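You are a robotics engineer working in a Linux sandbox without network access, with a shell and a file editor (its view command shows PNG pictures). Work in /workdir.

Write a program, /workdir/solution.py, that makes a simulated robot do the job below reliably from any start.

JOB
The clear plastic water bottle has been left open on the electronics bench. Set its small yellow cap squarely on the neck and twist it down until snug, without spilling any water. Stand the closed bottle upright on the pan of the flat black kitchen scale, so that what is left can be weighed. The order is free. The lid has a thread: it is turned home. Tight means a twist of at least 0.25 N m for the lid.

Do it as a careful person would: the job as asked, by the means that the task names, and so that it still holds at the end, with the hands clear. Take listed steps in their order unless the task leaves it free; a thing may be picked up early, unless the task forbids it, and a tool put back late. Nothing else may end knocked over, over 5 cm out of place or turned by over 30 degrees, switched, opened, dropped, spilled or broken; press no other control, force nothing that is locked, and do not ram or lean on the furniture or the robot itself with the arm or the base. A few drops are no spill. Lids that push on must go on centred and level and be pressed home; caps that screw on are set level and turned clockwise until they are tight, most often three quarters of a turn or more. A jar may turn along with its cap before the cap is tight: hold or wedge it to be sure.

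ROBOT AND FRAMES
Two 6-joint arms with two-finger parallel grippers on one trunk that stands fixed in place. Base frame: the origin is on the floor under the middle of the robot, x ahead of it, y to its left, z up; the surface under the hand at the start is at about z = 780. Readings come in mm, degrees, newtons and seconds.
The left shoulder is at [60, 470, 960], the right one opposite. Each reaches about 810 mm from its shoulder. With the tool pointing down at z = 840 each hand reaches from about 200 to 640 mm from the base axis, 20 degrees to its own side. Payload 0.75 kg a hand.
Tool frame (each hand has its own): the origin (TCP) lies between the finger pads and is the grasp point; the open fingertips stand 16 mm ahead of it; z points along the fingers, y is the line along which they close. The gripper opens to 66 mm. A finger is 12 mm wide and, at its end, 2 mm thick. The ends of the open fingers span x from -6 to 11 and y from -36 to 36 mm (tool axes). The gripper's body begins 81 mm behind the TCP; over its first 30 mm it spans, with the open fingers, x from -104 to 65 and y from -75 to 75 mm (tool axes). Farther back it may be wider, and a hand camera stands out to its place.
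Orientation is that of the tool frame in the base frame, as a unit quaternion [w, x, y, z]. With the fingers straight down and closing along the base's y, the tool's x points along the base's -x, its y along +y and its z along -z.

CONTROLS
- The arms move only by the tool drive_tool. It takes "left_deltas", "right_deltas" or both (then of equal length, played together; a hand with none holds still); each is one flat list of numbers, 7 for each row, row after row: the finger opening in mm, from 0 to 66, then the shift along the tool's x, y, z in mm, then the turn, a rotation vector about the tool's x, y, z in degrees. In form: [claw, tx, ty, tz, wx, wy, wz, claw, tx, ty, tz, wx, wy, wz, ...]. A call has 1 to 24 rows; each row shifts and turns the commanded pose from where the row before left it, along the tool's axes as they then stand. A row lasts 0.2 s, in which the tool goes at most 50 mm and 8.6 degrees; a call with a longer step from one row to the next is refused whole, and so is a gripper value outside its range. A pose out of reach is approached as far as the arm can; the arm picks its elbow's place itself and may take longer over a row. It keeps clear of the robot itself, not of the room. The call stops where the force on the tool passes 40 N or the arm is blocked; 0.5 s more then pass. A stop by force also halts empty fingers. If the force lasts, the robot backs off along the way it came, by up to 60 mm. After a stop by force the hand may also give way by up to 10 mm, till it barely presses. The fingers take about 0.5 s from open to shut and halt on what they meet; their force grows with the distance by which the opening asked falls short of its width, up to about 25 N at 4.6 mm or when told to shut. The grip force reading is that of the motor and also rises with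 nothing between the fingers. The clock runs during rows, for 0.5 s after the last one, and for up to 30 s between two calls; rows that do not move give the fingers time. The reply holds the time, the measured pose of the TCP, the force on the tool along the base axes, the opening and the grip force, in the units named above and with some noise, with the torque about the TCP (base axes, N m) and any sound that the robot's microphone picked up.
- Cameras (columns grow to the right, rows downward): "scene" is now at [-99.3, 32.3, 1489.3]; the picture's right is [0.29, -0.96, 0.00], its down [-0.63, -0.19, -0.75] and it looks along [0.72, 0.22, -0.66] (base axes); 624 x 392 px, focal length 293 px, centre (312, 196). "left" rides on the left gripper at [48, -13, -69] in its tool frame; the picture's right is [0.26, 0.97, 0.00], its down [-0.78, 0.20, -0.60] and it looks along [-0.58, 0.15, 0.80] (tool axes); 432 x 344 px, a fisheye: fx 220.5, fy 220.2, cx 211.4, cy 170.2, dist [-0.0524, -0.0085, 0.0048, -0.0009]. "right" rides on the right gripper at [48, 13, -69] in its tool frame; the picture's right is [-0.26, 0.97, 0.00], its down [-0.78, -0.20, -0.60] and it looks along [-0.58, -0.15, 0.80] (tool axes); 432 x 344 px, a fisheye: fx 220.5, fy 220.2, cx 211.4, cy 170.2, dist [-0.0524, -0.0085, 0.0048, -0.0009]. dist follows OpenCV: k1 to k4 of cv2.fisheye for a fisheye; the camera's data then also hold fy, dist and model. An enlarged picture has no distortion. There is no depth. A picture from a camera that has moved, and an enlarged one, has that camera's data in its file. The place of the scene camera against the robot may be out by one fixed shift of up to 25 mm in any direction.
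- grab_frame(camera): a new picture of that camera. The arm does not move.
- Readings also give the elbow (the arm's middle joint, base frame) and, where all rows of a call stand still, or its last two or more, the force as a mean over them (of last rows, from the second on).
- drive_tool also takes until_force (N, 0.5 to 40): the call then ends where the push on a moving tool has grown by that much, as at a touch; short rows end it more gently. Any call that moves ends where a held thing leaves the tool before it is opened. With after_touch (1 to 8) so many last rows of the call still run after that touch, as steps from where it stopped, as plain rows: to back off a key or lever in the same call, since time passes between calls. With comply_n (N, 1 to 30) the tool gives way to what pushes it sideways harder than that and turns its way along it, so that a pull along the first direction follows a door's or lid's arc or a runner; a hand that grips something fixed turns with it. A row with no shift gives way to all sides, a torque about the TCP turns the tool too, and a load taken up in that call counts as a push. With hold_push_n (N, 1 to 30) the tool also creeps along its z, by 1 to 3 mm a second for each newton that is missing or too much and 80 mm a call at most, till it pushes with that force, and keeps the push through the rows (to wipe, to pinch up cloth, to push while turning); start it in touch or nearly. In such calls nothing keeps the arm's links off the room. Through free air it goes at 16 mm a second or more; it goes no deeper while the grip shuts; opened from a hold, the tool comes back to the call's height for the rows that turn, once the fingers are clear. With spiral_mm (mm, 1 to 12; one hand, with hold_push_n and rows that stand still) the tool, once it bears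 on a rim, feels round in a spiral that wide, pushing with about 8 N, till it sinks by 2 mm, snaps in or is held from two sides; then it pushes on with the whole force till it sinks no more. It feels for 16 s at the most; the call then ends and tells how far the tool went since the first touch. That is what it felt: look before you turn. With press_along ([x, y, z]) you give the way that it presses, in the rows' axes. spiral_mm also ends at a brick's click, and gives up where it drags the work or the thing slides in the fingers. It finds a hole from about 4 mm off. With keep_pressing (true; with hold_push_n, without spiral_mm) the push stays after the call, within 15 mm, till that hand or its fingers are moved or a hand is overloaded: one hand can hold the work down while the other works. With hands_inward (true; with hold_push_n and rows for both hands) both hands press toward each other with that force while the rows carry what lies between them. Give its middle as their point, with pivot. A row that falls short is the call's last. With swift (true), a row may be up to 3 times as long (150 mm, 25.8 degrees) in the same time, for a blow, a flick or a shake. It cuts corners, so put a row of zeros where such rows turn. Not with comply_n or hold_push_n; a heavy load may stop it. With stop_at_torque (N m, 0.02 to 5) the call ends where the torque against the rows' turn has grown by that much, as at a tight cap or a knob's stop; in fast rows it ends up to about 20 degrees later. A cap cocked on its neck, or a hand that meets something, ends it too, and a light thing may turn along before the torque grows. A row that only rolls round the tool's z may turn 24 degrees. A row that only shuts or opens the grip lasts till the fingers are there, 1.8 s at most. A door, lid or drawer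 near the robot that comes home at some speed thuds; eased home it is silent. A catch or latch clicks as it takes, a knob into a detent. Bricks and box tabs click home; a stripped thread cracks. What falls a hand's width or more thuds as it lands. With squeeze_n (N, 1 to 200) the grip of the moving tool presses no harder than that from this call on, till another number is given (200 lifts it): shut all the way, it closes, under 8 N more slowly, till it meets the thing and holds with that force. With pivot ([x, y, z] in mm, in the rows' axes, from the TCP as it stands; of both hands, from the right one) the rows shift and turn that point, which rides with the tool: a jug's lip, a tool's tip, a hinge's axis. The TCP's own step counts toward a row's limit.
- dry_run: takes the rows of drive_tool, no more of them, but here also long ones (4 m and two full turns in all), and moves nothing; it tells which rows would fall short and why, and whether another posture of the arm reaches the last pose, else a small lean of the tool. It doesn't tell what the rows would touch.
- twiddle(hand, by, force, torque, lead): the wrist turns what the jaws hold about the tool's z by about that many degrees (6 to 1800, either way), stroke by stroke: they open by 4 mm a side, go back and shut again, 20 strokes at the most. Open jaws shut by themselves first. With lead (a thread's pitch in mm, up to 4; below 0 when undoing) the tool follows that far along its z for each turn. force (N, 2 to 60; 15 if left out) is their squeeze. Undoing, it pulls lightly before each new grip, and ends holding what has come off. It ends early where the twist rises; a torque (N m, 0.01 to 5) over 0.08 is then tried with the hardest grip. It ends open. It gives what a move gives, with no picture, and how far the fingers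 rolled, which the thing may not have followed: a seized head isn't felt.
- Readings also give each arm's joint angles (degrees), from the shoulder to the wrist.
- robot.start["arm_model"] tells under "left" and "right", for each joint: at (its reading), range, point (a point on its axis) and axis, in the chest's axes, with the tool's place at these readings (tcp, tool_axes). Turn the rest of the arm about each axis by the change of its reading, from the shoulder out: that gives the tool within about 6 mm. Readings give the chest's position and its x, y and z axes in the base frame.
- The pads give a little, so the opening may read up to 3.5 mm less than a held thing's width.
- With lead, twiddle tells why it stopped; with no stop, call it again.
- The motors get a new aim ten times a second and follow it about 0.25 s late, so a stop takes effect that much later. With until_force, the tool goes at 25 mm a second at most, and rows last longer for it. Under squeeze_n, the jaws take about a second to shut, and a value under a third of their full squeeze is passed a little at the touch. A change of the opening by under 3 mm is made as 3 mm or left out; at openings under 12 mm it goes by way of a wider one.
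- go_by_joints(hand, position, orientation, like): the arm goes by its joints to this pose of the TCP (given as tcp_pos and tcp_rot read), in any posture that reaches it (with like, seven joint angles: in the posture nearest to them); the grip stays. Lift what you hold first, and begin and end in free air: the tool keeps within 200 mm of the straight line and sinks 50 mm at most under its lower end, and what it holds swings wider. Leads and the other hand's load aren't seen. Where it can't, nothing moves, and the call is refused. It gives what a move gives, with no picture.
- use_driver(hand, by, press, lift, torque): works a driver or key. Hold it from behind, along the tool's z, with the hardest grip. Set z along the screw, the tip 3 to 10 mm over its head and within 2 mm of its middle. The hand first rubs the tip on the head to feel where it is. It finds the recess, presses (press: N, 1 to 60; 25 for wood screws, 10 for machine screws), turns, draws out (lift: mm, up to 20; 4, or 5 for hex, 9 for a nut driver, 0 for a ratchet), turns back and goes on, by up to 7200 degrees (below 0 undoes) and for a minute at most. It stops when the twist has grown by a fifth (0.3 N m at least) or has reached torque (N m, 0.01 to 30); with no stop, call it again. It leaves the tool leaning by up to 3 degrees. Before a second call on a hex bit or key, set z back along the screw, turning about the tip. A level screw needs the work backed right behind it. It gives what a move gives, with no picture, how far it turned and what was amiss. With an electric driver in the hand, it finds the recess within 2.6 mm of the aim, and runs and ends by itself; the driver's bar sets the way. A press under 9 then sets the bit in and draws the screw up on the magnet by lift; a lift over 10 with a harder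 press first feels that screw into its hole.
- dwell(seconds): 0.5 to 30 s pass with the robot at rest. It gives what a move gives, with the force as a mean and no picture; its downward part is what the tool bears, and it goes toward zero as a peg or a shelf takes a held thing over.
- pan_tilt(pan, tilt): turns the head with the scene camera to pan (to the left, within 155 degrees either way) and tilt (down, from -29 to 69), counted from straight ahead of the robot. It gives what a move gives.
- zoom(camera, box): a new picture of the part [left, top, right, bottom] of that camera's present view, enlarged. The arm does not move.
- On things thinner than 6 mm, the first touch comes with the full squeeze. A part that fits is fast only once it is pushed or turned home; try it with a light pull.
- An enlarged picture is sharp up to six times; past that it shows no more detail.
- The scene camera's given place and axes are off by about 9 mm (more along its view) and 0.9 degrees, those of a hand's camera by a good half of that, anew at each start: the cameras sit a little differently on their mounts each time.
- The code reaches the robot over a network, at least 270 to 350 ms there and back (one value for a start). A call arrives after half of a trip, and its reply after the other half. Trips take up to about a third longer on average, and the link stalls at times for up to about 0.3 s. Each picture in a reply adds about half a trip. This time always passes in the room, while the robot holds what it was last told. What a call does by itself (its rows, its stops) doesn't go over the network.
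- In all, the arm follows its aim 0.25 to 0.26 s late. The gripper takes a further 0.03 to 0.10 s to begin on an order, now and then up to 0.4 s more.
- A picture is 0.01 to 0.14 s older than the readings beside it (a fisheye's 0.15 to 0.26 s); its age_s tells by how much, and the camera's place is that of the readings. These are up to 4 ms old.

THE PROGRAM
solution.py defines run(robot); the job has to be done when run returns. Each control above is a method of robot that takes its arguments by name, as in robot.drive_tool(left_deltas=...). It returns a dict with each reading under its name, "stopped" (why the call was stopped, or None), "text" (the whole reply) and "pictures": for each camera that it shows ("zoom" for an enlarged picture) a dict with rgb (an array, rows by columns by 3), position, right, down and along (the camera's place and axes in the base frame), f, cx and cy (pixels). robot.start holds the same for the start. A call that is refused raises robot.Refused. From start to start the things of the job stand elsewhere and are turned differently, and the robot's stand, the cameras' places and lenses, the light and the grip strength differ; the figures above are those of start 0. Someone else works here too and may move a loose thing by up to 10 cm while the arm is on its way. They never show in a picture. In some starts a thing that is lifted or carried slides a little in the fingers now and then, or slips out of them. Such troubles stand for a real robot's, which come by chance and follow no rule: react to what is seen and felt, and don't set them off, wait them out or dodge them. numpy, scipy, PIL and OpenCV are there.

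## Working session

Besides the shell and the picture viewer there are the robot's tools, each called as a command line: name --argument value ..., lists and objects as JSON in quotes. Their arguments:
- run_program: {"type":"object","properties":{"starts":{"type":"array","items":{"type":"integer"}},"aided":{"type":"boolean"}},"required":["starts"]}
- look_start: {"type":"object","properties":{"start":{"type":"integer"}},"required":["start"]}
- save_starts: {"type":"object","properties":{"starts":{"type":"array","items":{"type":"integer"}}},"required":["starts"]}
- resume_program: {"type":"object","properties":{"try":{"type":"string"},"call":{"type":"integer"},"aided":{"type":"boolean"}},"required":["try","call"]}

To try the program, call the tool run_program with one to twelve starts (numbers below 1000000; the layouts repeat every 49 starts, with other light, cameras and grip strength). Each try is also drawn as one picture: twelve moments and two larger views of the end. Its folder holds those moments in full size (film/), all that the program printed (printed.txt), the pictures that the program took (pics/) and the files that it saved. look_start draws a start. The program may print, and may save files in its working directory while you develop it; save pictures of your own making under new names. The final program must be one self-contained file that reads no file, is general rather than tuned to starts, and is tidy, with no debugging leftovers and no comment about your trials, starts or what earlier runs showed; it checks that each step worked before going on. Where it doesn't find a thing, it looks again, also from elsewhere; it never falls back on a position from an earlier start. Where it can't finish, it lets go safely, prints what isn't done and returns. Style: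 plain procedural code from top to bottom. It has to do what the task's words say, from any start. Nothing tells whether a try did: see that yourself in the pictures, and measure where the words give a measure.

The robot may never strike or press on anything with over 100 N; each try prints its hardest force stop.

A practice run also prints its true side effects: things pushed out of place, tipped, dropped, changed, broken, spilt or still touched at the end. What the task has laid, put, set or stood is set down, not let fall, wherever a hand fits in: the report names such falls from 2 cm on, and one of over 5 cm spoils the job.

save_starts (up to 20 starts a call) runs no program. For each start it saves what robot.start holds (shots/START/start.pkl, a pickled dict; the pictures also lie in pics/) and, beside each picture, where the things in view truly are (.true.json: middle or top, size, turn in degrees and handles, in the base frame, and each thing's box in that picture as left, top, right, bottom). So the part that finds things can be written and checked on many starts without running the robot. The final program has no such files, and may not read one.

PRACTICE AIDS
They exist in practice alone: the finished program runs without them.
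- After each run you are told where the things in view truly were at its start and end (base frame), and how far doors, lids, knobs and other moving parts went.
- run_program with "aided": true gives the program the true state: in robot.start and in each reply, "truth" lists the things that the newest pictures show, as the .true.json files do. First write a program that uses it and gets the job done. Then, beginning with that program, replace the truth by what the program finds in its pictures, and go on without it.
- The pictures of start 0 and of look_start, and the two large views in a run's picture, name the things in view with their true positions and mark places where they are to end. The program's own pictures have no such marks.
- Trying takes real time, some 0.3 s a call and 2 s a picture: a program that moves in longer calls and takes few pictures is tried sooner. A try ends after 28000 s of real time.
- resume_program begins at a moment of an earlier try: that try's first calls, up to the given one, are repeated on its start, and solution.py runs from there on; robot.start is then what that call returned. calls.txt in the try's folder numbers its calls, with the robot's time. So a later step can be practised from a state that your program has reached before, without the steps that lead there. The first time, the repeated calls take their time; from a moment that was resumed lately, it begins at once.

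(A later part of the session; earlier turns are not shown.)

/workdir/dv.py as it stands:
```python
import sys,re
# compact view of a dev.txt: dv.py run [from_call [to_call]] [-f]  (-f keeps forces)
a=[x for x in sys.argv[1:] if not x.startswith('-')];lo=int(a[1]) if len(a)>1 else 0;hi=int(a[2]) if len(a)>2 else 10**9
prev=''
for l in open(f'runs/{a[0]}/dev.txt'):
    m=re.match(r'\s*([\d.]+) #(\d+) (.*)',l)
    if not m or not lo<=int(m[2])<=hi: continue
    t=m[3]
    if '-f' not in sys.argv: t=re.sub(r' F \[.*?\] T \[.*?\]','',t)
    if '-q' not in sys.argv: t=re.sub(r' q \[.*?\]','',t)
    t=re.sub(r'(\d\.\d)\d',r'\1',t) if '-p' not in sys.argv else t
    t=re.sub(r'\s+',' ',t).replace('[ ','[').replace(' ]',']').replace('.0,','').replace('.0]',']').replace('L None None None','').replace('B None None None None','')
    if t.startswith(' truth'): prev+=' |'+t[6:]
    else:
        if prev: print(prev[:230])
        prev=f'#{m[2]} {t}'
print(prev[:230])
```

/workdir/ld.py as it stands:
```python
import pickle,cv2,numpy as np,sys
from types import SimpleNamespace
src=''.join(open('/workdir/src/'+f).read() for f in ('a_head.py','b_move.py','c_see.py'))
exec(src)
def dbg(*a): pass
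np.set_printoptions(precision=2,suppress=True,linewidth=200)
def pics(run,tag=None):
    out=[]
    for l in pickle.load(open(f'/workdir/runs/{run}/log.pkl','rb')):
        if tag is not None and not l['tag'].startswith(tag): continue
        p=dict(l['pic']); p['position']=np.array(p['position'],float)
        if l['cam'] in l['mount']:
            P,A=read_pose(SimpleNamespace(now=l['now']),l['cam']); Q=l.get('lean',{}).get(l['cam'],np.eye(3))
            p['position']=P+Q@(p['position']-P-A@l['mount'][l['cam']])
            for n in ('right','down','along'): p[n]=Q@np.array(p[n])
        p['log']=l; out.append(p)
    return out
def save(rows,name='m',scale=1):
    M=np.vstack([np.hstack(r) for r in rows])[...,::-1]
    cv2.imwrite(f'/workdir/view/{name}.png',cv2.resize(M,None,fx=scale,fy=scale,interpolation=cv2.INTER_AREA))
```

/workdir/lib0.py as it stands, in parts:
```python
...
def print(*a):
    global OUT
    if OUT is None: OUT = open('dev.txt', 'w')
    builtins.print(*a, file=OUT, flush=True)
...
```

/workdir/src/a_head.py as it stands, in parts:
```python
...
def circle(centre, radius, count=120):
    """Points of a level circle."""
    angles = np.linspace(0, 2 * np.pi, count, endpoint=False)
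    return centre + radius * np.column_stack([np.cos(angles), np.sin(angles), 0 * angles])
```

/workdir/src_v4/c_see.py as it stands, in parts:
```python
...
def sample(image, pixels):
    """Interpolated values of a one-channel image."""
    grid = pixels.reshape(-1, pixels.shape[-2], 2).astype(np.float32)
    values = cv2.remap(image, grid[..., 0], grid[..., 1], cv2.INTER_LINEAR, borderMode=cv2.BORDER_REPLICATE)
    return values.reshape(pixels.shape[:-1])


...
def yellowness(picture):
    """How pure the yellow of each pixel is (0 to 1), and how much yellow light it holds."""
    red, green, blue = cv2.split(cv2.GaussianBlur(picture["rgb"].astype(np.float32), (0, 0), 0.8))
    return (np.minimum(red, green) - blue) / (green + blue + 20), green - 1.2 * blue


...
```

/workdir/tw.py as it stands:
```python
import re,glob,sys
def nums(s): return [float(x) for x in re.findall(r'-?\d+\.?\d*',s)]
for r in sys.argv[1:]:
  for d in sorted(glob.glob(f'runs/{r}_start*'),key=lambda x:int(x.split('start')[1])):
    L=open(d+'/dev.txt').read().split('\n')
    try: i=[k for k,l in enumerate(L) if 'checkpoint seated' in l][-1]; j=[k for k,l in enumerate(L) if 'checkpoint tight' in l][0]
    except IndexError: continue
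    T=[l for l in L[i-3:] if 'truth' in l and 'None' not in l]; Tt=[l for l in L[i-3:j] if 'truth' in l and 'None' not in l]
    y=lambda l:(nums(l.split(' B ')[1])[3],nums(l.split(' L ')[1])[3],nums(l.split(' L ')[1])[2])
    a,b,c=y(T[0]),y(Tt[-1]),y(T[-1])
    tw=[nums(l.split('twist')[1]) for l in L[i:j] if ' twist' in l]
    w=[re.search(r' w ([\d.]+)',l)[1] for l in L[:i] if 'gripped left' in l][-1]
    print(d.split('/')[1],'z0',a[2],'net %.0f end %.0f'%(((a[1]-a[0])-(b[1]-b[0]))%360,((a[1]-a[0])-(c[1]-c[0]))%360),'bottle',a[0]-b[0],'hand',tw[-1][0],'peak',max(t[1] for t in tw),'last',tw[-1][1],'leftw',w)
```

run_program --starts '[114,27,13,16,5,6,22,18,19,34,15,25]' --aided true

```text
start 114: the program ran to its end; ended at 561 s after 409 calls; force stops 0; side effects: none; picture: runs/044_start114/film.png
truly, at the start (base frame, mm): water bottle middle [453.0, -68.0, 886.0], turned 71.0 degrees; kitchen scale pan top [675.0, -190.0, 798.0], turned -90.0 degrees; lid middle [450.0, -150.0, 786.0], turned -90.0 degrees
truly, at the end (base frame, mm): water bottle middle [677.0, -184.0, 904.0], turned 41.0 degrees; kitchen scale pan top [675.0, -190.0, 798.0], turned -90.0 degrees; kitchen scale tare button middle [571.0, -245.0, 799.0], slid to -0.0 (shut 0.0, open 2.0); lid middle [677.0, -184.0, 1008.0], turned -18.0 degrees; propeller tray middle [577.0, 450.0, 789.0], turned -90.0 degrees
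truly, parts that move: kitchen scale tare button slides from 0 (shut) to 2 (open) mm: -0 at the start, -0 to -0 on the way, -0 at the end; pitch stick turns from 0 (shut) to 24 (open) degrees: -0 at the start, -0 to -0 on the way, -0 at the end; radio power key slides from 0 (shut) to 2 (open) mm: -0 at the start, -0 to -0 on the way, -0 at the end; throttle stick turns from 0 (shut) to 48 (open) degrees: -0 at the start, -0 to -0 on the way, -0 at the end; arming switch turns from 0 (shut) to 40 (open) degrees: -0 at the start, -0 to -0 on the way, -0 at the end; flux remover spray trigger turns from 0 (shut) to 20 (open) degrees: -0 at the start, -0 to -0 on the way, -0 at the end
Done: the cap is tight and the bottle stands on the pan.

start 27: the program ran to its end; ended at 666 s after 514 calls; force stops 0; side effects: none; picture: runs/044_start27/film.png
truly, at the start (base frame, mm): water bottle middle [416.0, 1.0, 886.0], turned 112.0 degrees; kitchen scale pan top [675.0, -140.0, 798.0], turned -90.0 degrees; lid middle [450.0, -100.0, 786.0], turned -90.0 degrees
truly, at the end (base frame, mm): water bottle middle [667.0, -143.0, 904.0], turned 32.0 degrees; kitchen scale pan top [675.0, -140.0, 798.0], turned -90.0 degrees; lid middle [667.0, -143.0, 1008.0], turned -51.0 degrees; kitchen scale tare button middle [571.0, -195.0, 799.0], slid to -0.0 (shut 0.0, open 2.0); propeller tray middle [577.0, 500.0, 789.0], turned -90.0 degrees; throttle stick middle [641.0, 182.0, 840.0], turned to -0.0 degrees (shut 0.0, open 48.0); arming switch middle [676.0, 201.0, 832.0], turned to -0.0 degrees (shut 0.0, open 40.0)
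truly, parts that move: kitchen scale tare button slides from 0 (shut) to 2 (open) mm: -0 at the start, -0 to -0 on the way, -0 at the end; throttle stick turns from 0 (shut) to 48 (open) degrees: -0 at the start, -0 to -0 on the way, -0 at the end; arming switch turns from 0 (shut) to 40 (open) degrees: -0 at the start, -0 to -0 on the way, -0 at the end; pitch stick turns from 0 (shut) to 24 (open) degrees: -0 at the start, -0 to -0 on the way, -0 at the end; radio power key slides from 0 (shut) to 2 (open) mm: -0 at the start, -0 to -0 on the way, -0 at the end; flux remover spray trigger turns from 0 (shut) to 20 (open) degrees: -0 at the start, -0 to -0 on the way, -0 at the end
Done: the cap is tight and the bottle stands on the pan.

start 13: the program ran to its end; ended at 537 s after 396 calls; force stops 0; side effects: none; picture: runs/044_start13/film.png
truly, at the start (base frame, mm): water bottle middle [430.0, 20.0, 886.0], turned 10.0 degrees; kitchen scale pan top [675.0, -140.0, 798.0], turned -90.0 degrees; lid middle [450.0, -100.0, 786.0], turned -90.0 degrees
truly, at the end (base frame, mm): water bottle middle [664.0, -137.0, 904.0], turned -24.0 degrees; kitchen scale pan top [675.0, -140.0, 798.0], turned -90.0 degrees; propeller tray middle [577.0, 500.0, 789.0], turned -90.0 degrees; lid middle [664.0, -137.0, 1008.0], turned -20.0 degrees; kitchen scale tare button middle [571.0, -195.0, 799.0], slid to -0.0 (shut 0.0, open 2.0); throttle stick middle [641.0, 182.0, 840.0], turned to -0.0 degrees (shut 0.0, open 48.0); arming switch middle [676.0, 201.0, 832.0], turned to -0.0 degrees (shut 0.0, open 40.0); radio power key middle [649.0, 140.0, 820.0], slid to -0.0 (shut 0.0, open 2.0); radio transmitter middle [649.0, 140.0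, 800.0], turned -90.0 degrees
truly, parts that move: throttle stick turns from 0 (shut) to 48 (open) degrees: -0 at the start, -0 to -0 on the way, -0 at the end; kitchen scale tare button slides from 0 (shut) to 2 (open) mm: -0 at the start, -0 to -0 on the way, -0 at the end; arming switch turns from 0 (shut) to 40 (open) degrees: -0 at the start, -0 to -0 on the way, -0 at the end; radio power key slides from 0 (shut) to 2 (open) mm: -0 at the start, -0 to -0 on the way, -0 at the end; pitch stick turns from 0 (shut) to 24 (open) degrees: -0 at the start, -0 to -0 on the way, -0 at the end; flux remover spray trigger turns from 0 (shut) to 20 (open) degrees: -0 at the start, -0 to -0 on the way, -0 at the end
Done: the cap is tight and the bottle stands on the pan.

start 16: the program ran to its end; ended at 536 s after 394 calls; force stops 0; side effects: none; picture: runs/044_start16/film.png
truly, at the start (base frame, mm): water bottle middle [453.0, -68.0, 886.0], turned 71.0 degrees; kitchen scale pan top [675.0, -190.0, 798.0], turned -90.0 degrees; lid middle [450.0, -150.0, 786.0], turned -90.0 degrees
truly, at the end (base frame, mm): water bottle middle [681.0, -181.0, 904.0], turned 38.0 degrees; kitchen scale pan top [675.0, -190.0, 798.0], turned -90.0 degrees; kitchen scale tare button middle [571.0, -245.0, 799.0], slid to -0.0 (shut 0.0, open 2.0); lid middle [681.0, -181.0, 1008.0], turned -21.0 degrees; propeller tray middle [577.0, 450.0, 789.0], turned -90.0 degrees
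truly, parts that move: kitchen scale tare button slides from 0 (shut) to 2 (open) mm: -0 at the start, -0 to -0 on the way, -0 at the end; pitch stick turns from 0 (shut) to 24 (open) degrees: -0 at the start, -0 to -0 on the way, -0 at the end; radio power key slides from 0 (shut) to 2 (open) mm: -0 at the start, -0 to -0 on the way, -0 at the end; throttle stick turns from 0 (shut) to 48 (open) degrees: -0 at the start, -0 to -0 on the way, -0 at the end; arming switch turns from 0 (shut) to 40 (open) degrees: -0 at the start, -0 to -0 on the way, -0 at the end; flux remover spray trigger turns from 0 (shut) to 20 (open) degrees: -0 at the start, -0 to -0 on the way, -0 at the end
Done: the cap is tight and the bottle stands on the pan.

start 5: the program ran to its end; ended at 512 s after 374 calls; force stops 0; side effects: none; picture: runs/044_start5/film.png
truly, at the start (base frame, mm): water bottle middle [362.0, -21.0, 886.0], turned 92.0 degrees; kitchen scale pan top [675.0, -140.0, 798.0], turned -90.0 degrees; lid middle [450.0, -100.0, 786.0], turned -90.0 degrees
truly, at the end (base frame, mm): water bottle middle [692.0, -138.0, 904.0], turned 47.0 degrees; kitchen scale pan top [675.0, -140.0, 798.0], turned -90.0 degrees; kitchen scale tare button middle [571.0, -195.0, 799.0], slid to -0.0 (shut 0.0, open 2.0); propeller tray middle [577.0, 500.0, 789.0], turned -90.0 degrees; lid middle [692.0, -138.0, 1008.0], turned -42.0 degrees; throttle stick middle [641.0, 182.0, 840.0], turned to -0.0 degrees (shut 0.0, open 48.0)
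truly, parts that move: kitchen scale tare button slides from 0 (shut) to 2 (open) mm: -0 at the start, -0 to -0 on the way, -0 at the end; throttle stick turns from 0 (shut) to 48 (open) degrees: -0 at the start, -0 to -0 on the way, -0 at the end; pitch stick turns from 0 (shut) to 24 (open) degrees: -0 at the start, -0 to -0 on the way, -0 at the end; radio power key slides from 0 (shut) to 2 (open) mm: -0 at the start, -0 to -0 on the way, -0 at the end; arming switch turns from 0 (shut) to 40 (open) degrees: -0 at the start, -0 to -0 on the way, -0 at the end; flux remover spray trigger turns from 0 (shut) to 20 (open) degrees: -0 at the start, -0 to -0 on the way, -0 at the end
Done: the cap is tight and the bottle stands on the pan.

start 6: the program ran to its end; ended at 481 s after 368 calls; force stops 0; side effects: none; picture: runs/044_start6/film.png
truly, at the start (base frame, mm): water bottle middle [403.0, -13.0, 886.0], turned -150.0 degrees; kitchen scale pan top [675.0, -190.0, 798.0], turned -90.0 degrees; lid middle [450.0, -150.0, 786.0], turned -90.0 degrees
truly, at the end (base frame, mm): water bottle middle [665.0, -186.0, 904.0], turned 164.0 degrees; kitchen scale pan top [675.0, -190.0, 798.0], turned -90.0 degrees; lid middle [665.0, -186.0, 1008.0], turned -35.0 degrees; kitchen scale tare button middle [571.0, -245.0, 799.0], slid to -0.0 (shut 0.0, open 2.0); propeller tray middle [577.0, 450.0, 789.0], turned -90.0 degrees; throttle stick middle [641.0, 132.0, 840.0], turned to -0.0 degrees (shut 0.0, open 48.0)
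truly, parts that move: kitchen scale tare button slides from 0 (shut) to 2 (open) mm: -0 at the start, -0 to -0 on the way, -0 at the end; throttle stick turns from 0 (shut) to 48 (open) degrees: -0 at the start, -0 to -0 on the way, -0 at the end; pitch stick turns from 0 (shut) to 24 (open) degrees: -0 at the start, -0 to -0 on the way, -0 at the end; radio power key slides from 0 (shut) to 2 (open) mm: -0 at the start, -0 to -0 on the way, -0 at the end; arming switch turns from 0 (shut) to 40 (open) degrees: -0 at the start, -0 to -0 on the way, -0 at the end; flux remover spray trigger turns from 0 (shut) to 20 (open) degrees: -0 at the start, -0 to -0 on the way, -0 at the end
Done: the cap is tight and the bottle stands on the pan.

start 22: the program ran to its end; ended at 553 s after 432 calls; force stops 0; side effects: none; picture: runs/044_start22/film.png
truly, at the start (base frame, mm): water bottle middle [452.0, 22.0, 886.0], turned 113.0 degrees; kitchen scale pan top [675.0, -190.0, 798.0], turned -90.0 degrees; lid middle [450.0, -150.0, 786.0], turned -90.0 degrees
truly, at the end (base frame, mm): water bottle middle [663.0, -198.0, 904.0], turned 92.0 degrees; propeller tray middle [577.0, 450.0, 789.0], turned -90.0 degrees; lid middle [663.0, -198.0, 1008.0], turned 4.0 degrees; kitchen scale tare button middle [571.0, -245.0, 799.0], slid to -0.0 (shut 0.0, open 2.0); throttle stick middle [641.0, 132.0, 840.0], turned to -0.0 degrees (shut 0.0, open 48.0)
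truly, parts that move: kitchen scale tare button slides from 0 (shut) to 2 (open) mm: -0 at the start, -0 to -0 on the way, -0 at the end; throttle stick turns from 0 (shut) to 48 (open) degrees: -0 at the start, -0 to -0 on the way, -0 at the end; pitch stick turns from 0 (shut) to 24 (open) degrees: -0 at the start, -0 to -0 on the way, -0 at the end; radio power key slides from 0 (shut) to 2 (open) mm: -0 at the start, -0 to -0 on the way, -0 at the end; arming switch turns from 0 (shut) to 40 (open) degrees: -0 at the start, -0 to -0 on the way, -0 at the end; flux remover spray trigger turns from 0 (shut) to 20 (open) degrees: -0 at the start, -0 to -0 on the way, -0 at the end
Done: the cap is tight and the bottle stands on the pan.

start 18: the program ran to its end; ended at 704 s after 512 calls; force stops 0; side effects: none; picture: runs/044_start18/film.png
truly, at the start (base frame, mm): water bottle middle [361.0, -15.0, 886.0], turned 141.0 degrees; kitchen scale pan top [675.0, -140.0, 798.0], turned -90.0 degrees; lid middle [450.0, -100.0, 786.0], turned -90.0 degrees
truly, at the end (base frame, mm): water bottle middle [684.0, -146.0, 904.0], turned 106.0 degrees; kitchen scale pan top [675.0, -140.0, 798.0], turned -90.0 degrees; propeller tray middle [577.0, 500.0, 789.0], turned -90.0 degrees; kitchen scale tare button middle [571.0, -195.0, 799.0], slid to -0.0 (shut 0.0, open 2.0); lid middle [684.0, -146.0, 1008.0], turned -11.0 degrees; throttle stick middle [641.0, 182.0, 840.0], turned to -0.0 degrees (shut 0.0, open 48.0); arming switch middle [676.0, 201.0, 832.0], turned to -0.0 degrees (shut 0.0, open 40.0)
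truly, parts that move: kitchen scale tare button slides from 0 (shut) to 2 (open) mm: -0 at the start, -0 to -0 on the way, -0 at the end; throttle stick turns from 0 (shut) to 48 (open) degrees: -0 at the start, -0 to -0 on the way, -0 at the end; arming switch turns from 0 (shut) to 40 (open) degrees: -0 at the start, -0 to -0 on the way, -0 at the end; pitch stick turns from 0 (shut) to 24 (open) degrees: -0 at the start, -0 to -0 on the way, -0 at the end; radio power key slides from 0 (shut) to 2 (open) mm: -0 at the start, -0 to -0 on the way, -0 at the end; flux remover spray trigger turns from 0 (shut) to 20 (open) degrees: -0 at the start, -0 to -0 on the way, -0 at the end
Done: the cap is tight and the bottle stands on the pan.

start 19: the program ran to its end; ended at 561 s after 446 calls; force stops 0; side effects: none; picture: runs/044_start19/film.png
truly, at the start (base frame, mm): water bottle middle [405.0, 55.0, 886.0], turned 67.0 degrees; kitchen scale pan top [675.0, -90.0, 798.0], turned -90.0 degrees; lid middle [450.0, -50.0, 786.0], turned -90.0 degrees
truly, at the end (base frame, mm): water bottle middle [679.0, -82.0, 904.0], turned 34.0 degrees; kitchen scale pan top [675.0, -90.0, 798.0], turned -90.0 degrees; throttle stick middle [641.0, 232.0, 840.0], turned to -0.0 degrees (shut 0.0, open 48.0); propeller tray middle [577.0, 550.0, 789.0], turned -90.0 degrees; arming switch middle [676.0, 251.0, 832.0], turned to -0.0 degrees (shut 0.0, open 40.0); radio power key middle [649.0, 190.0, 820.0], slid to -0.0 (shut 0.0, open 2.0); radio transmitter middle [649.0, 190.0, 800.0], turned -90.0 degrees; pitch stick middle [649.0, 148.0, 842.0], turned to -0.0 degrees (shut 0.0, open 24.0); kitchen scale tare button middle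 [571.0, -145.0, 799.0], slid to -0.0 (shut 0.0, open 2.0)
truly, parts that move: throttle stick turns from 0 (shut) to 48 (open) degrees: -0 at the start, -0 to -0 on the way, -0 at the end; kitchen scale tare button slides from 0 (shut) to 2 (open) mm: -0 at the start, -0 to -0 on the way, -0 at the end; pitch stick turns from 0 (shut) to 24 (open) degrees: -0 at the start, -0 to -0 on the way, -0 at the end; arming switch turns from 0 (shut) to 40 (open) degrees: -0 at the start, -0 to -0 on the way, -0 at the end; radio power key slides from 0 (shut) to 2 (open) mm: -0 at the start, -0 to -0 on the way, -0 at the end; flux remover spray trigger turns from 0 (shut) to 20 (open) degrees: -0 at the start, -0 to -0 on the way, -0 at the end
Done: the cap is tight and the bottle stands on the pan.

start 34: the program ran to its end; ended at 572 s after 450 calls; force stops 0; side effects: none; picture: runs/044_start34/film.png
truly, at the start (base frame, mm): water bottle middle [442.0, -8.0, 886.0], turned 117.0 degrees; kitchen scale pan top [675.0, -190.0, 798.0], turned -90.0 degrees; lid middle [450.0, -150.0, 786.0], turned -90.0 degrees
truly, at the end (base frame, mm): water bottle middle [675.0, -195.0, 904.0], turned 54.0 degrees; kitchen scale pan top [675.0, -190.0, 798.0], turned -90.0 degrees; propeller tray middle [577.0, 450.0, 789.0], turned -90.0 degrees; lid middle [675.0, -195.0, 1008.0], turned -33.0 degrees; kitchen scale tare button middle [571.0, -245.0, 799.0], slid to -0.0 (shut 0.0, open 2.0)
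truly, parts that move: kitchen scale tare button slides from 0 (shut) to 2 (open) mm: -0 at the start, -0 to -0 on the way, -0 at the end; pitch stick turns from 0 (shut) to 24 (open) degrees: -0 at the start, -0 to -0 on the way, -0 at the end; throttle stick turns from 0 (shut) to 48 (open) degrees: -0 at the start, -0 to -0 on the way, -0 at the end; arming switch turns from 0 (shut) to 40 (open) degrees: -0 at the start, -0 to -0 on the way, -0 at the end; radio power key slides from 0 (shut) to 2 (open) mm: -0 at the start, -0 to -0 on the way, -0 at the end; flux remover spray trigger turns from 0 (shut) to 20 (open) degrees: -0 at the start, -0 to -0 on the way, -0 at the end
Done: the cap is tight and the bottle stands on the pan.

start 15: the program ran to its end; ended at 551 s after 411 calls; force stops 0; side effects: none; picture: runs/044_start15/film.png
truly, at the start (base frame, mm): water bottle middle [427.0, 46.0, 886.0], turned -124.0 degrees; kitchen scale pan top [675.0, -190.0, 798.0], turned -90.0 degrees; lid middle [450.0, -150.0, 786.0], turned -90.0 degrees
truly, at the end (base frame, mm): water bottle middle [660.0, -220.0, 904.0], turned 118.0 degrees; kitchen scale pan top [675.0, -190.0, 798.0], turned -90.0 degrees; lid middle [660.0, -220.0, 1008.0], turned -92.0 degrees; propeller tray middle [577.0, 450.0, 789.0], turned -90.0 degrees; kitchen scale tare button middle [571.0, -245.0, 799.0], slid to -0.0 (shut 0.0, open 2.0)
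truly, parts that move: kitchen scale tare button slides from 0 (shut) to 2 (open) mm: -0 at the start, -0 to -0 on the way, -0 at the end; throttle stick turns from 0 (shut) to 48 (open) degrees: -0 at the start, -0 to -0 on the way, -0 at the end; radio power key slides from 0 (shut) to 2 (open) mm: -0 at the start, -0 to -0 on the way, -0 at the end; arming switch turns from 0 (shut) to 40 (open) degrees: -0 at the start, -0 to -0 on the way, -0 at the end; pitch stick turns from 0 (shut) to 24 (open) degrees: -0 at the start, -0 to -0 on the way, -0 at the end; flux remover spray trigger turns from 0 (shut) to 20 (open) degrees: -0 at the start, -0 to -0 on the way, -0 at the end
Done: the cap is tight and the bottle stands on the pan.

start 25: the program ran to its end; ended at 538 s after 411 calls; force stops 0; side effects: none; picture: runs/044_start25/film.png
truly, at the start (base frame, mm): water bottle middle [447.0, 30.0, 886.0], turned -103.0 degrees; kitchen scale pan top [675.0, -90.0, 798.0], turned -90.0 degrees; lid middle [450.0, -50.0, 786.0], turned -90.0 degrees
truly, at the end (base frame, mm): water bottle middle [670.0, -93.0, 904.0], turned -147.0 degrees; kitchen scale pan top [675.0, -90.0, 798.0], turned -90.0 degrees; throttle stick middle [641.0, 232.0, 840.0], turned to -0.0 degrees (shut 0.0, open 48.0); kitchen scale tare button middle [571.0, -145.0, 799.0], slid to -0.0 (shut 0.0, open 2.0); arming switch middle [676.0, 251.0, 832.0], turned to -0.0 degrees (shut 0.0, open 40.0); lid middle [670.0, -93.0, 1008.0], turned -16.0 degrees; radio power key middle [649.0, 190.0, 820.0], slid to -0.0 (shut 0.0, open 2.0); propeller tray middle [577.0, 550.0, 789.0], turned -90.0 degrees; pitch stick middle [649.0, 148.0, 842.0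], turned to -0.0 degrees (shut 0.0, open 24.0); radio transmitter middle [649.0, 190.0, 800.0], turned -90.0 degrees
truly, parts that move: throttle stick turns from 0 (shut) to 48 (open) degrees: -0 at the start, -0 to -0 on the way, -0 at the end; kitchen scale tare button slides from 0 (shut) to 2 (open) mm: -0 at the start, -0 to -0 on the way, -0 at the end; pitch stick turns from 0 (shut) to 24 (open) degrees: -0 at the start, -0 to -0 on the way, -0 at the end; arming switch turns from 0 (shut) to 40 (open) degrees: -0 at the start, -0 to -0 on the way, -0 at the end; radio power key slides from 0 (shut) to 2 (open) mm: -0 at the start, -0 to -0 on the way, -0 at the end; flux remover spray trigger turns from 0 (shut) to 20 (open) degrees: -0 at the start, -0 to -0 on the way, -0 at the end
Done: the cap is tight and the bottle stands on the pan.
```

```bash
cd /workdir; python3 ev.py 044 | cut -c1-250; python3 tw.py 044; for d in runs/044_start*; do echo -n "$d: "; grep -E "cap top" $d/dev.txt | awk '{printf "%s ", $NF}'; awk '/checkpoint seated/{f=1} f' $d/dev.txt | grep -E "truth" | head -4 | sed -E 's/.* L //' | tr '\n' '|'; echo; done; python3 dv.py 044_start15 -f | grep -E "push" | cut -c1-170
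```

```text
start5 L23.5@21 c9 L23.8@69 R30.6@90 c10 L37.7@140 gap-7.2 T309.0:0.46 R29.2@299 c15 off [23.31 -1.02 0. ]
start6 L22.8@19 c5 L22.8@62 R30.4@81 c10 L36.0@131 gap-6.6 T297.0:0.47 R26.2@281 c18 off [-3.44 3.88 0. ]
start13 L22.9@23 c6 L23.0@66 R30.6@88 c11 L36.0@139 gap-7.3 T281.0:0.46 R28.6@310 c17 off [-5.08 7.48 0. ]
start15 L22.6@22 c11 L23.0@71 R30.8@103 c11 L37.1@157 gap-6.0 T275.0:0.51 R26.5@335 c15 off [ -7.45 -28.96 0. ]
start16 L22.8@23 c7 L23.1@73 R30.4@105 c11 L38.0@156 gap-6.7 T285.0:0.45 R28.1@316 c16 off [12.77 8.21 0. ]
start18 L22.7@23 c4 LEFT c1 L22.4@60 c5 LEFT c1 L22.4@95 R30.8@126 c5 LEFT c1 L22.4@170 c3 LEFT c1 L22.9@203 c8 L35.2@244 gap-6.8 T301.0:0.47 R28.4@434 c16 off [16.59 -4.52 0. ]
start19 L22.7@19 c11 L22.7@67 R30.5@97 capslid(2,21) c12 L36.7@149 capslid(2,20) capslid(2,20) gap-7.2 T268.0:0.46 R28.6@319 c3 SLID off [-352.61 -12.19 0. ] R29.4@371 c15 off [9.96 5.88 0. ]
start22 L23.4@25 R30.6@60 c11 L35.3@113 gap-6.5 T271.0:0.48 R31.0@295 c4 SLID off [-314.48 76.48 0. ] R30.2@358 c15 off [-8.02 -8.06 0. ]
start25 L22.8@22 c11 L22.4@75 R30.8@107 c13 L34.4@166 gap-6.3 T263.0:0.45 R28.0@324 c18 off [ 1.84 -2.91 0. ]
start27 L23.0@23 c4 SLID L22.8@68 c10 L22.8@114 R31.2@147 c11 L34.9@199 capslid(4,19) gap-6.9 T268.0:0.53 R27.9@371 c16 off [ 35.39 -15.01 0. ] R27.0@468 c5 off [-0.68 -4.25 0. ]
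start34 L22.8@21 c6 L22.7@66 R30.7@90 capslid(5,18) c10 L36.4@140 capslid(5,18) capslid(5,21) gap-7.1 T268.0:0.46 R27.9@314 c4 SLID off [-313.85 73.1 0. ] R30.1@369 c16 off [ 5.83 -8.82 0. ]
start114 L22.9@23 c8 L22.9@72 R30.4@102 c10 L37.4@152 gap-7.1 T285.0:0.46 R26.0@330 c16 off [9.6 5.45 0. ]
044_start5 z0 993.0 net 279 end 279 bottle 15.0 hand 309.0 peak 0.46 last 0.46 leftw 37.7
044_start6 z0 993.0 net 283 end 283 bottle 7.0 hand 297.0 peak 0.47 last 0.47 leftw 36.0
044_start13 z0 993.0 net 275 end 275 bottle 0.0 hand 281.0 peak 0.46 last 0.46 leftw 36.0
044_start15 z0 994.0 net 268 end 267 bottle -1.0 hand 275.0 peak 0.51 last 0.51 leftw 37.1
044_start16 z0 993.0 net 280 end 280 bottle 0.0 hand 285.0 peak 0.45 last 0.45 leftw 38.0
044_start18 z0 993.0 net 262 end 262 bottle 4.0 hand 301.0 peak 0.47 last 0.47 leftw 35.2
044_start19 z0 993.0 net 262 end 261 bottle 0.0 hand 268.0 peak 0.46 last 0.46 leftw 36.7
044_start22 z0 994.0 net 264 end 264 bottle 0.0 hand 271.0 peak 0.48 last 0.48 leftw 35.3
044_start25 z0 993.0 net 262 end 262 bottle -1.0 hand 263.0 peak 0.45 last 0.45 leftw 34.4
044_start27 z0 994.0 net 265 end 264 bottle 0.0 hand 268.0 peak 0.53 last 0.53 leftw 34.9
044_start34 z0 993.0 net 264 end 263 bottle 0.0 hand 268.0 peak 0.46 last 0.46 leftw 36.4
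044_start114 z0 993.0 net 282 end 281 bottle 0.0 hand 285.0 peak 0.46 last 0.46 leftw 37.4
runs/044_start114: 1.0 1.0 1.0 1.0 [332.0, -130.0, 992.0] -168.0 1|[332.0, -130.0, 991.0] 101.0 1|[333.0, -129.0, 990.0] 1.0 1|[332.0, -128.0, 990.0] 2.0 0|
runs/044_start13: 1.0 1.0 1.0 1.0 [353.0, -133.0, 993.0] -174.0 1|[352.0, -134.0, 991.0] 95.0 1|[353.0, -133.0, 990.0] 1.0 1|[351.0, -132.0, 990.0] 1.0 0|
runs/044_start15: 1.0 1.0 1.0 1.0 [363.0, -115.0, 992.0] -171.0 1|[363.0, -116.0, 991.0] 96.0 1|[361.0, -116.0, 990.0] 11.0 0|[361.0, -116.0, 990.0] 12.0 0|
runs/044_start16: 1.0 1.0 1.0 1.0 [334.0, -128.0, 992.0] -168.0 1|[333.0, -128.0, 991.0] 102.0 0|[335.0, -128.0, 990.0] 3.0 1|[332.0, -128.0, 990.0] 3.0 0|
runs/044_start18: 1.0 1.0 1.0 1.0 1.0 [338.0, -135.0, 992.0] -173.0 0|[338.0, -135.0, 991.0] 95.0 0|[337.0, -136.0, 990.0] 14.0 0|[337.0, -136.0, 990.0] 11.0 0|
runs/044_start19: 1.0 1.0 1.0 1.0 [345.0, -129.0, 992.0] -174.0 1|[344.0, -130.0, 991.0] 95.0 1|[344.0, -130.0, 990.0] 13.0 0|[344.0, -130.0, 990.0] 14.0 0|
runs/044_start22: 1.0 1.0 1.0 1.0 [372.0, -116.0, 992.0] -173.0 1|[373.0, -116.0, 991.0] 96.0 1|[370.0, -117.0, 990.0] 14.0 0|[369.0, -116.0, 990.0] 14.0 0|
runs/044_start25: 1.0 1.0 1.0 1.0 [329.0, -131.0, 992.0] -175.0 1|[329.0, -132.0, 991.0] 93.0 0|[328.0, -132.0, 990.0] 14.0 0|[327.0, -132.0, 990.0] 14.0 0|
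runs/044_start27: 1.0 1.0 1.0 1.0 [331.0, -131.0, 992.0] -171.0 1|[332.0, -130.0, 991.0] 97.0 0|[333.0, -129.0, 990.0] 14.0 0|[332.0, -130.0, 990.0] 14.0 0|
runs/044_start34: 1.0 1.0 1.0 1.0 [354.0, -124.0, 992.0] -169.0 0|[354.0, -124.0, 991.0] 100.0 0|[354.0, -124.0, 990.0] 17.0 0|[354.0, -124.0, 990.0] 18.0 0|
runs/044_start5: 1.0 1.0 1.0 1.0 [352.0, -125.0, 992.0] -173.0 0|[352.0, -125.0, 991.0] 95.0 0|[352.0, -122.0, 990.0] -17.0 0|[352.0, -122.0, 990.0] -16.0 0|
runs/044_start6: 1.0 1.0 1.0 1.0 [337.0, -138.0, 992.0] -169.0 0|[339.0, -137.0, 991.0] 99.0 0|[336.0, -138.0, 990.0] -9.0 0|[335.0, -138.0, 990.0] -9.0 0|
#227 before push right p [358.2 -118.8 1004.4] err [-0.5 -0.5 3.3] rerr [-4. -5.3 0.] F [-7.3, -6.2, 0.8] T [0.1, -0.2, -0] w 30.0
#228 after push right p [358.9 -118.5 1004.3] err [0.1 -0.2 3.2] rerr [-3.8 -5.4 0.] F [3.2, 4.2, 9.8] T [-0.3, 0.1, 0] w 30.0
#252 before push right p [358.5 -118.6 1003.] err [1.1 -0.1 -1.8] rerr [-3.8 -5.2 0.2] F [-3.3, -1.4, 2.9] T [0 -0.1, -0] w 30.4
#253 after push right p [358.8 -118.5 1002.9] err [1.4 -0.0 -1.9] rerr [-3.8 -5.4 0.2] F [0.1, 0.6, 4] T [0 -0.1, 0] w 30.4
#283 before push right p [357.8 -119.3 1002.] err [0.1 1.0 -5.2] rerr [-4.2 -5.2 0.] F [0.4, 2.1, 0.5] T [-0 -0.1, -0] w 30.0
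#284 after push right p [358. -119.1 1002.] err [0.3 1.2 -5.2] rerr [-3.8 -5.4 -0.1] F [2 3.1, 6.5] T [-0 -0 0] w 30.0
```

```bash
cd /workdir && for s in 5 114 18; do echo == $s; python3 dv.py 044_start$s -f | grep -E "push" | cut -c1-170; grep twist runs/044_start$s/dev.txt | awk '{printf "%d:%.2f ", $4, $5}'; echo; done; python3 - <<'EOF'
exec(open('/workdir/ld.py').read())
import json
for n in (260,262,276,279,303):
    p=json.load(open(f'/workdir/runs/039_start114/pics/{n}_zoom.json')); p['rgb']=cv2.imread(f'/workdir/runs/039_start114/pics/{n}_zoom.png')[...,::-1]
    y=yellowness(p)[0]; h,w=y.shape
    c=np.array([w/2,h/2+20]); px=c+60*circle(np.zeros(3),1.0)[:,:2]
    print(n,y.shape,np.mean(sample(y,px)>0.26), np.median(sample(y,px)))
EOF
```

```text
== 5
#200 before push right p [350.9 -119.6 1001.1] err [-0.4 0.9 -7.4] rerr [-3.3 1.5 0.2] F [8.1, 9.5, 3.1] T [-0.2, 0.3, 0] w 30.3
#201 after push right p [351.6 -118.8 1001.1] err [0.2 1.7 -7.4] rerr [-2.9 1.2 0.1] F [9.1, 12.6, 10] T [-0.4, 0.2, -0] w 30.3
#226 before push right p [350.5 -120.6 999.7] err [-1.1 -0.6 0.4] rerr [-2.5 1.2 -0.] F [-3.4, -1.7, -0.2] T [0.1, -0.3, -0] w 30.3
#227 after push right p [351.4 -119.9 999.7] err [-0.2 0.0 0.4] rerr [-2.2 1. -0.] F [-0.6, 1.6, 4.3] T [0 -0.2, 0] w 30.3
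#247 before push right p [351.4 -119.4 999.1] err [0.1 -2.2 -2.3] rerr [-2.6 0.8 -0.1] F [-5.3, -5.5, -0.6] T [0.1, -0.2, -0] w 30.6
#248 after push right p [352.3 -118.6 998.8] err [1.0 -1.4 -2.6] rerr [-2.4 0.6 -0.2] F [-2.2, -5.4, 2.3] T [0.1, -0.2, 0] w 30.6
13:0.00 26:0.02 39:0.02 52:0.03 65:0.03 78:0.03 91:0.03 104:0.05 117:-0.01 130:0.04 143:0.02 156:0.04 169:0.02 182:0.04 195:0.00 208:-0.01 221:0.03 234:0.08 247:0.05 260:0.11 273:0.30 277:0.30 281:0.26 285:0.31 289:0.22 293:0.23 297:0.32 301:0.38 305:0.41 309:0.46 
== 114
#225 before push right p [330.4 -122. 997.] err [0.5 0.2 -7.2] rerr [-2.4 3.1 -0.1] F [0.7, -0.1, -0.5] T [0.1, -0.2, 0] w 30.0
#226 after push right p [331.2 -121.6 996.5] err [1.3 0.6 -7.7] rerr [-2.1 2.8 -0.1] F [6.1, 8.4, 7.6] T [-0.2, 0.2, 0] w 30.0
#256 before push right p [330.4 -122. 999.6] err [-1.3 0.1 -3.7] rerr [-2.1 3. -0.] F [3.4, 5.7, 1] T [-0.3, 0.1, 0] w 30.7
#257 after push right p [331.1 -121.5 999.7] err [-0.6 0.6 -3.6] rerr [-1.6 2.6 0.1] F [5.9, 9.3, 6.3] T [-0.4, 0.1, -0] w 30.7
#280 before push right p [330.4 -121.7 998.] err [-0.1 -1.2 -2.5] rerr [-2. 2.9 0.] F [-1.7, -1.5, -0.4] T [-0.1, -0.2, -0] w 30.0
#281 after push right p [331.5 -121.2 997.7] err [0.9 -0.7 -2.8] rerr [-1.6 2.6 -0.1] F [-0.5, -2.2, 2.4] T [0 -0.2, 0] w 30.0
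13:0.03 26:0.07 39:-0.04 52:0.06 65:0.04 78:0.04 91:0.04 104:0.06 117:0.05 130:0.01 143:0.02 156:0.05 169:0.08 182:0.03 195:0.02 208:0.02 221:0.04 234:0.00 247:0.08 260:0.06 273:0.32 277:0.40 281:0.45 285:0.46 
== 18
#311 before push right p [335.7 -134.9 1000.6] err [2.8 0.6 -6.6] rerr [-2.1 -1.4 -0.1] F [-1.3, -2.5, 1] T [0 0 -0] w 30.4
#312 after push right p [336.8 -134.4 1000.4] err [3.9 1.1 -6.8] rerr [-1.8 -1.7 -0.2] F [0.3, -2 4.7] T [0.2, -0 -0] w 30.4
#333 before push right p [336.7 -134.5 1000.2] err [-1.7 -1.0 -5.8] rerr [-2.6 -0.9 0.] F [-4.7, -5.6, -1.4] T [0.1, 0 0] w 30.4
#334 after push right p [337.1 -134.3 1000.1] err [-1.3 -0.8 -5.9] rerr [-2.4 -1.2 0.1] F [2 1.6, 5] T [0.1, 0 0] w 30.4
#358 before push right p [334.6 -136.6 1001.9] err [0.8 0.1 -0.9] rerr [-2.1 -1.3 -0.2] F [5.9, 4.6, 5.2] T [-0.3, 0.1, 0] w 30.4
#359 after push right p [335. -136.3 1001.7] err [1.2 0.4 -1.1] rerr [-1.9 -1.6 -0.3] F [8.1, 9.1, 15.8] T [-0.4, 0.3, -0] w 30.4
#393 before push right p [334.1 -138.2 1001.6] err [-0.5 0.1 -6.3] rerr [-2.3 -0.9 -0.2] F [-0.4, -0.4, 0.4] T [0.1, -0.2, -0] w 30.4
#394 after push right p [334.2 -138.1 1001.5] err [-0.4 0.2 -6.4] rerr [-2.1 -1.1 -0.2] F [5 4.7, 7.8] T [-0.2, 0 0] w 30.4
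13:0.08 26:0.04 39:0.05 52:0.07 65:0.01 78:0.05 91:0.07 104:0.07 117:0.08 130:0.05 143:0.09 156:0.08 169:0.04 182:0.08 195:0.08 208:0.03 221:0.05 234:0.06 247:0.12 260:0.27 264:0.29 268:0.35 272:0.36 276:0.39 280:0.13 293:0.31 297:0.40 301:0.47 
260 (432, 432) 1.0 0.52603453
262 (432, 432) 1.0 0.50447047
276 (432, 432) 0.016666666666666666 0.121873304
279 (432, 432) 0.008333333333333333 0.1171256
303 (432, 432) 0.0 0.12529406
```

```bash
cd /workdir && python3 dv.py 044_start15 335 | cut -c1-200 | head -70; python3 dv.py 044_start27 371 450 | cut -c1-200 | tail -22
```

```text
#335 gripped right p [393.7 -144.9 974.5] err [-2.5 -0.6 -5] rerr [-0.7 0.6 0.] w 26.5 | B [364 -118 887] -139.0 2 [779 995] L [367 -120 991] 11.0 2
#337 pick_out closed_outline 5430 [364.6 -114.2 984.4] [369.7 -115.7 979.2] 0.7
#337 OFFSET [30.7 -32.8 0.] [24.3 -29.2 0.]
#339 carry right p [393.3 -144.2 974.9] err [-2.9 0.0 -16.6] rerr [-1.7 1.6 0.3] w 26.5
#340 yellow 7971 1.0 | B [364 -118 887] -139.0 2 [780 995] L [367 -120 991] 11.0 2
#342 carry right p [394. -144.4 976.3] err [-2.6 0.5 -27.2] rerr [-2.7 2.7 0.5] w 25.7
#343 yellow 7971 1.0 | B [367 -120 887] -140.0 1 [781 994] L [366 -119 991] 10.0 1
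#345 carry right p [395.1 -145.9 987.4] err [-1.2 -0.4 -28.1] rerr [-2.7 3. 0.2] w 25.7
#346 yellow 7971 1.0 | B [369 -119 900] -140.0 2 [792 1007] L [366 -120 1003] 10.0 2
#348 carry right p [421.2 -152. 1002.1] err [-2.3 0.1 -25.4] rerr [-2.3 2.5 0.3] w 24.6
#349 yellow 7971 1.0 | B [395 -130 912] -144.0 4 [803 1021] L [394 -124 1015] 6.0 4
#351 carry right p [448. -158.7 1014.8] err [-2.7 0.0 -19.6] rerr [-1.7 2.3 0.2] w 24.6
#352 yellow 7971 1.0 | B [423 -136 925] -147.0 4 [816 1034] L [422 -129 1028] 3.0 4
#354 carry right p [473.9 -164.3 1021.2] err [-4.0 1.0 -14.4] rerr [-1.1 1.5 0.5] w 24.6
#355 yellow 7971 1.0 | B [450 -140 931] -149.0 4 [822 1040] L [449 -134 1035] 1.0 4
#357 carry right p [501.1 -170.7 1020.] err [-4.0 1.3 -14] rerr [-1. 1.7 0.5] w 24.6
#358 yellow 7971 1.0 | B [477 -147 930] -151.0 4 [821 1040] L [478 -139 1033] -1.0 4
#360 carry right p [529.3 -177.9 1017.6] err [-3.0 0.9 -15.2] rerr [-0.9 1.9 0.5] w 24.6
#361 yellow 7971 1.0 | B [506 -154 928] -154.0 5 [818 1037] L [507 -145 1031] -4.0 5
#363 carry right p [555.4 -184.6 1016.5] err [-4.1 0.9 -16.3] rerr [-1. 2.1 0.3] w 24.6
#364 yellow 7971 1.0 | B [533 -160 927] -156.0 5 [817 1037] L [534 -151 1030] -6.0 5
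#366 carry right p [582.9 -191.6 1015.9] err [-3.8 0.5 -17.3] rerr [-0.9 1.8 0.2] w 24.6
#367 yellow 7971 1.0 | B [561 -166 926] -158.0 5 [817 1036] L [562 -157 1030] -8.0 5
#369 carry right p [609.9 -197.5 1016.7] err [-4.0 1.2 -17.3] rerr [-0.9 1.9 0.4] w 24.6
#370 yellow 7971 1.0 | B [588 -171 927] -160.0 5 [818 1037] L [590 -163 1031] -10.0 5
#372 carry right p [637.8 -203.1 1014.5] err [-3.2 2.4 -19.8] rerr [-0.8 2.2 0.2] w 24.6
#373 yellow 7971 0.9 | B [616 -177 925] -163.0 6 [815 1036] L [619 -168 1028] -13.0 6
#375 carry right p [666. -212.2 1015.7] err [-2.0 0.7 -20] rerr [-0.7 2.5 0.1] w 24.6
#376 yellow 7971 0.9 | B [645 -186 927] -164.0 6 [816 1037] L [648 -176 1030] -14.0 6
#378 carry right p [693.1 -217.1 1013.9] err [-2.2 2.1 -22.6] rerr [-0.8 2.6 0.3] w 24.6
#379 yellow 7971 0.9 | B [673 -191 925] -166.0 6 [814 1035] L [676 -181 1028] -16.0 6
#381 carry right p [700.8 -219.9 1019.3] err [-2.4 2.5 -20.8] rerr [-0.9 2.3 0.2] w 24.6
#382 yellow 7971 0.9 | B [682 -194 930] -167.0 6 [820 1040] L [684 -183 1033] -17.0 6
#384 scale 0.6 [673.7 -194. 784.7] 0
#385 pick_out closed_outline 2699 [715.4 -187.6 1009.4] [722.8 -189.4 1006.3] 0.5
#385 pick_out closed_outline 1183 [938.2 -195.2 720.3] [916.2 -193.5 729.] 0.3
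#385 pick_out closed_outline 191 [3200.3 -949.7 -516.4] [3356.3 -994.5 -609] 0.7
#385 OFFSET [24.3 -29.2 0.] None
#385 == checkpoint hover 385
#386 lower right p [702.1 -220.1 1014.5] err [-1.1 2.3 -21.6] rerr [-1. 2.5 0.2] w 24.6
#387 lower right p [702.3 -220.2 1014.5] err [-0.9 2.2 -17.6] rerr [-0.9 2.2 0.2] w 24.6
#388 lower right p [702.6 -220.1 1010.6] err [-0.6 2.3 -17.5] rerr [-0.9 2.2 0.2] w 24.6
#389 lower right p [703.1 -220. 1006.9] err [-0.1 2.4 -17.2] rerr [-0.9 2.2 0.2] w 24.6
#390 lower right p [703.3 -220. 1002.7] err [0.0 2.4 -17.4] rerr [-0.9 2.2 0.2] w 24.6
#391 lower right p [703.1 -220.1 1001.2] err [-0.1 2.3 -14.9] rerr [-0.7 1.8 0.1] w 24.6
#392 lower right p [703.3 -220. 995.5] err [0.0 2.4 -16.6] rerr [-0.9 2. 0.1] w 24.6
#393 lower right p [703.3 -220.1 995.2] err [0.0 2.3 -12.9] rerr [-0.7 1.6 0.2] w 24.6
#394 lower right p [703.4 -220.2 995.1] err [0.1 2.2 -9] rerr [-0.5 1.1 0.1] w 24.6
#395 lower right p [703.4 -220.9 995.1] err [0.1 1.5 -5] rerr [-0.3 0.7 0.1] w 24.6
#396 lower right p [703.4 -221.1 995.2] err [0.1 1.3 -0.9] rerr [-0.2 0.3 0.1] w 24.6
#397 lower right p [703.4 -221.4 995.2] err [0.1 1.0 3] rerr [-0. -0.2 0.2] w 24.6 | B [685 -193 906] -167.0 5 [796 1016] L [686 -184 1009] -17.0 5
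#399 open right p [703.9 -221.8 988.2] err [0.6 0.6 -3.9] rerr [-0.3 0.2 -0.] w 31.6 | B [682 -195 906] -166.0 4 [797 1014] L [680 -189 1009] -16.0 4
#401 open right p [704.1 -222.4 986.3] err [0.8 0.0 -5.8] rerr [-0.3 0.7 -0.1] w 40.6 | B [682 -198 905] -166.0 2 [797 1013] L [680 -195 1009] -16.0 2
#403 open right p [704.2 -222.4 985.] err [0.9 0.0 -7.1] rerr [-0.5 0.9 -0.2] w 65.5 | B [684 -201 905] -166.0 0 [798 1011] L [684 -201 1008] -16.0 0 | B [660 -220 904] 118.0 0 [798 1011] L [660 -220 
#410 pick_out closed_outline 3807 [667.4 -219.6 998.6] [668.7 -219.8 998.] 0.7
#411 scale 0.6 [673.7 -191. 784.7] 0
#411 CHECK [668.7 -219.8 998.] [676.7 -191. 0.] off [-7.4 -28.9 0.] | B [660 -220 904] 118.0 0 [798 1011] L [660 -220 1008] -92.0 0
#424 pick_out closed_outline 3466 [754.7 -139.3 1021] [858.6 -156.8 967] 0.4
#424 pick_out closed_outline 401 [2216.3 -281.0 -103.3] [1987.1 -254.5 46.1] 0.3
#424 pick_out closed_outline 142 [2191.9 -460.2 218.8] [2191.9 -460.2 218.8] 0.0
#424 OFFSET [13.0 -38.3 0.] None
#424 == checkpoint hover 424
#425 lower right p [704.4 -174.5 1022.1] err [-1.6 1.6 -19.5] rerr [-0.8 2.3 0.4] w 27.1
#426 lower right p [704.7 -174.5 1019.8] err [-1.3 1.6 -17.8] rerr [-0.7 2.2 0.4] w 27.1
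#427 lower right p [705.3 -174.5 1015.4] err [-0.7 1.6 -18.2] rerr [-0.7 2.2 0.4] w 27.1
#428 lower right p [705.6 -175.9 1013.3] err [-0.4 0.2 -16.3] rerr [-0.9 2.1 -0.1] w 27.1
#429 lower right p [706. -176.1 1008.3] err [-0.0 0.0 -17.3] rerr [-0.9 2.1 -0.1] w 27.1
#430 lower right p [705.2 -176.1 1007.] err [-0.8 0.0 -14.6] rerr [-0.8 1.8 -0.1] w 27.1
#431 lower right p [705.2 -176.1 1007.] err [-0.8 0.0 -10.6] rerr [-0.7 1.4 -0.1] w 27.1
#432 lower right p [705.2 -176.1 1006.9] err [-0.8 0.0 -6.7] rerr [-0.5 1.1 -0.2] w 27.1
#433 lower right p [705.2 -176.2 1006.9] err [-0.8 -0.0 -2.7] rerr [-0.3 0.7 -0.2] w 27.1
#434 lower right p [705.3 -176.3 1006.8] err [-0.7 -0.1 1.1] rerr [-0.2 0.2 -0.1] w 27.0
#435 lower right p [705.3 -176.5 1006.7] err [-0.7 -0.3 5] rerr [0.1 -0.2 -0.1] w 27.0 | B [700 -142 906] 74.0 5 [796 1016] L [693 -135 1009] -10.0 6
#437 open right p [705.8 -177. 999.5] err [-0.2 -0.8 -2.1] rerr [-0.2 0.3 -0.2] w 34.1 | B [702 -142 906] 74.0 4 [796 1016] L [697 -136 1009] -10.0 4
#439 open right p [706.1 -177.4 996.4] err [0.0 -1.2 -5.2] rerr [-0.5 0.4 -0.3] w 43.2 | B [704 -144 906] 72.0 3 [797 1014] L [700 -140 1009] -11.0 3
#441 open right p [705.5 -176.7 995.1] err [-0.5 -0.5 -6.5] rerr [-0.6 0.5 0.2] w 66.0 | B [708 -150 905] 73.0 0 [798 1011] L [708 -150 1008] -11.0 0 | B [701 -153 904] 49.0 0 [798 1011] L [701 -153 1
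#448 pick_out closed_outline 4526 [728.5 -151.8 1019.1] [727.6 -152.0 1020.3] 0.8
#449 scale 0.6 [687.8 -133.8 808.1] 0
#449 CHECK [727.6 -152.0 1020.3] [690.8 -136.8 0.] off [35.3 -15.0 0.] | B [701 -153 904] 49.0 0 [798 1011] L [701 -153 1008] -35.0 0
```

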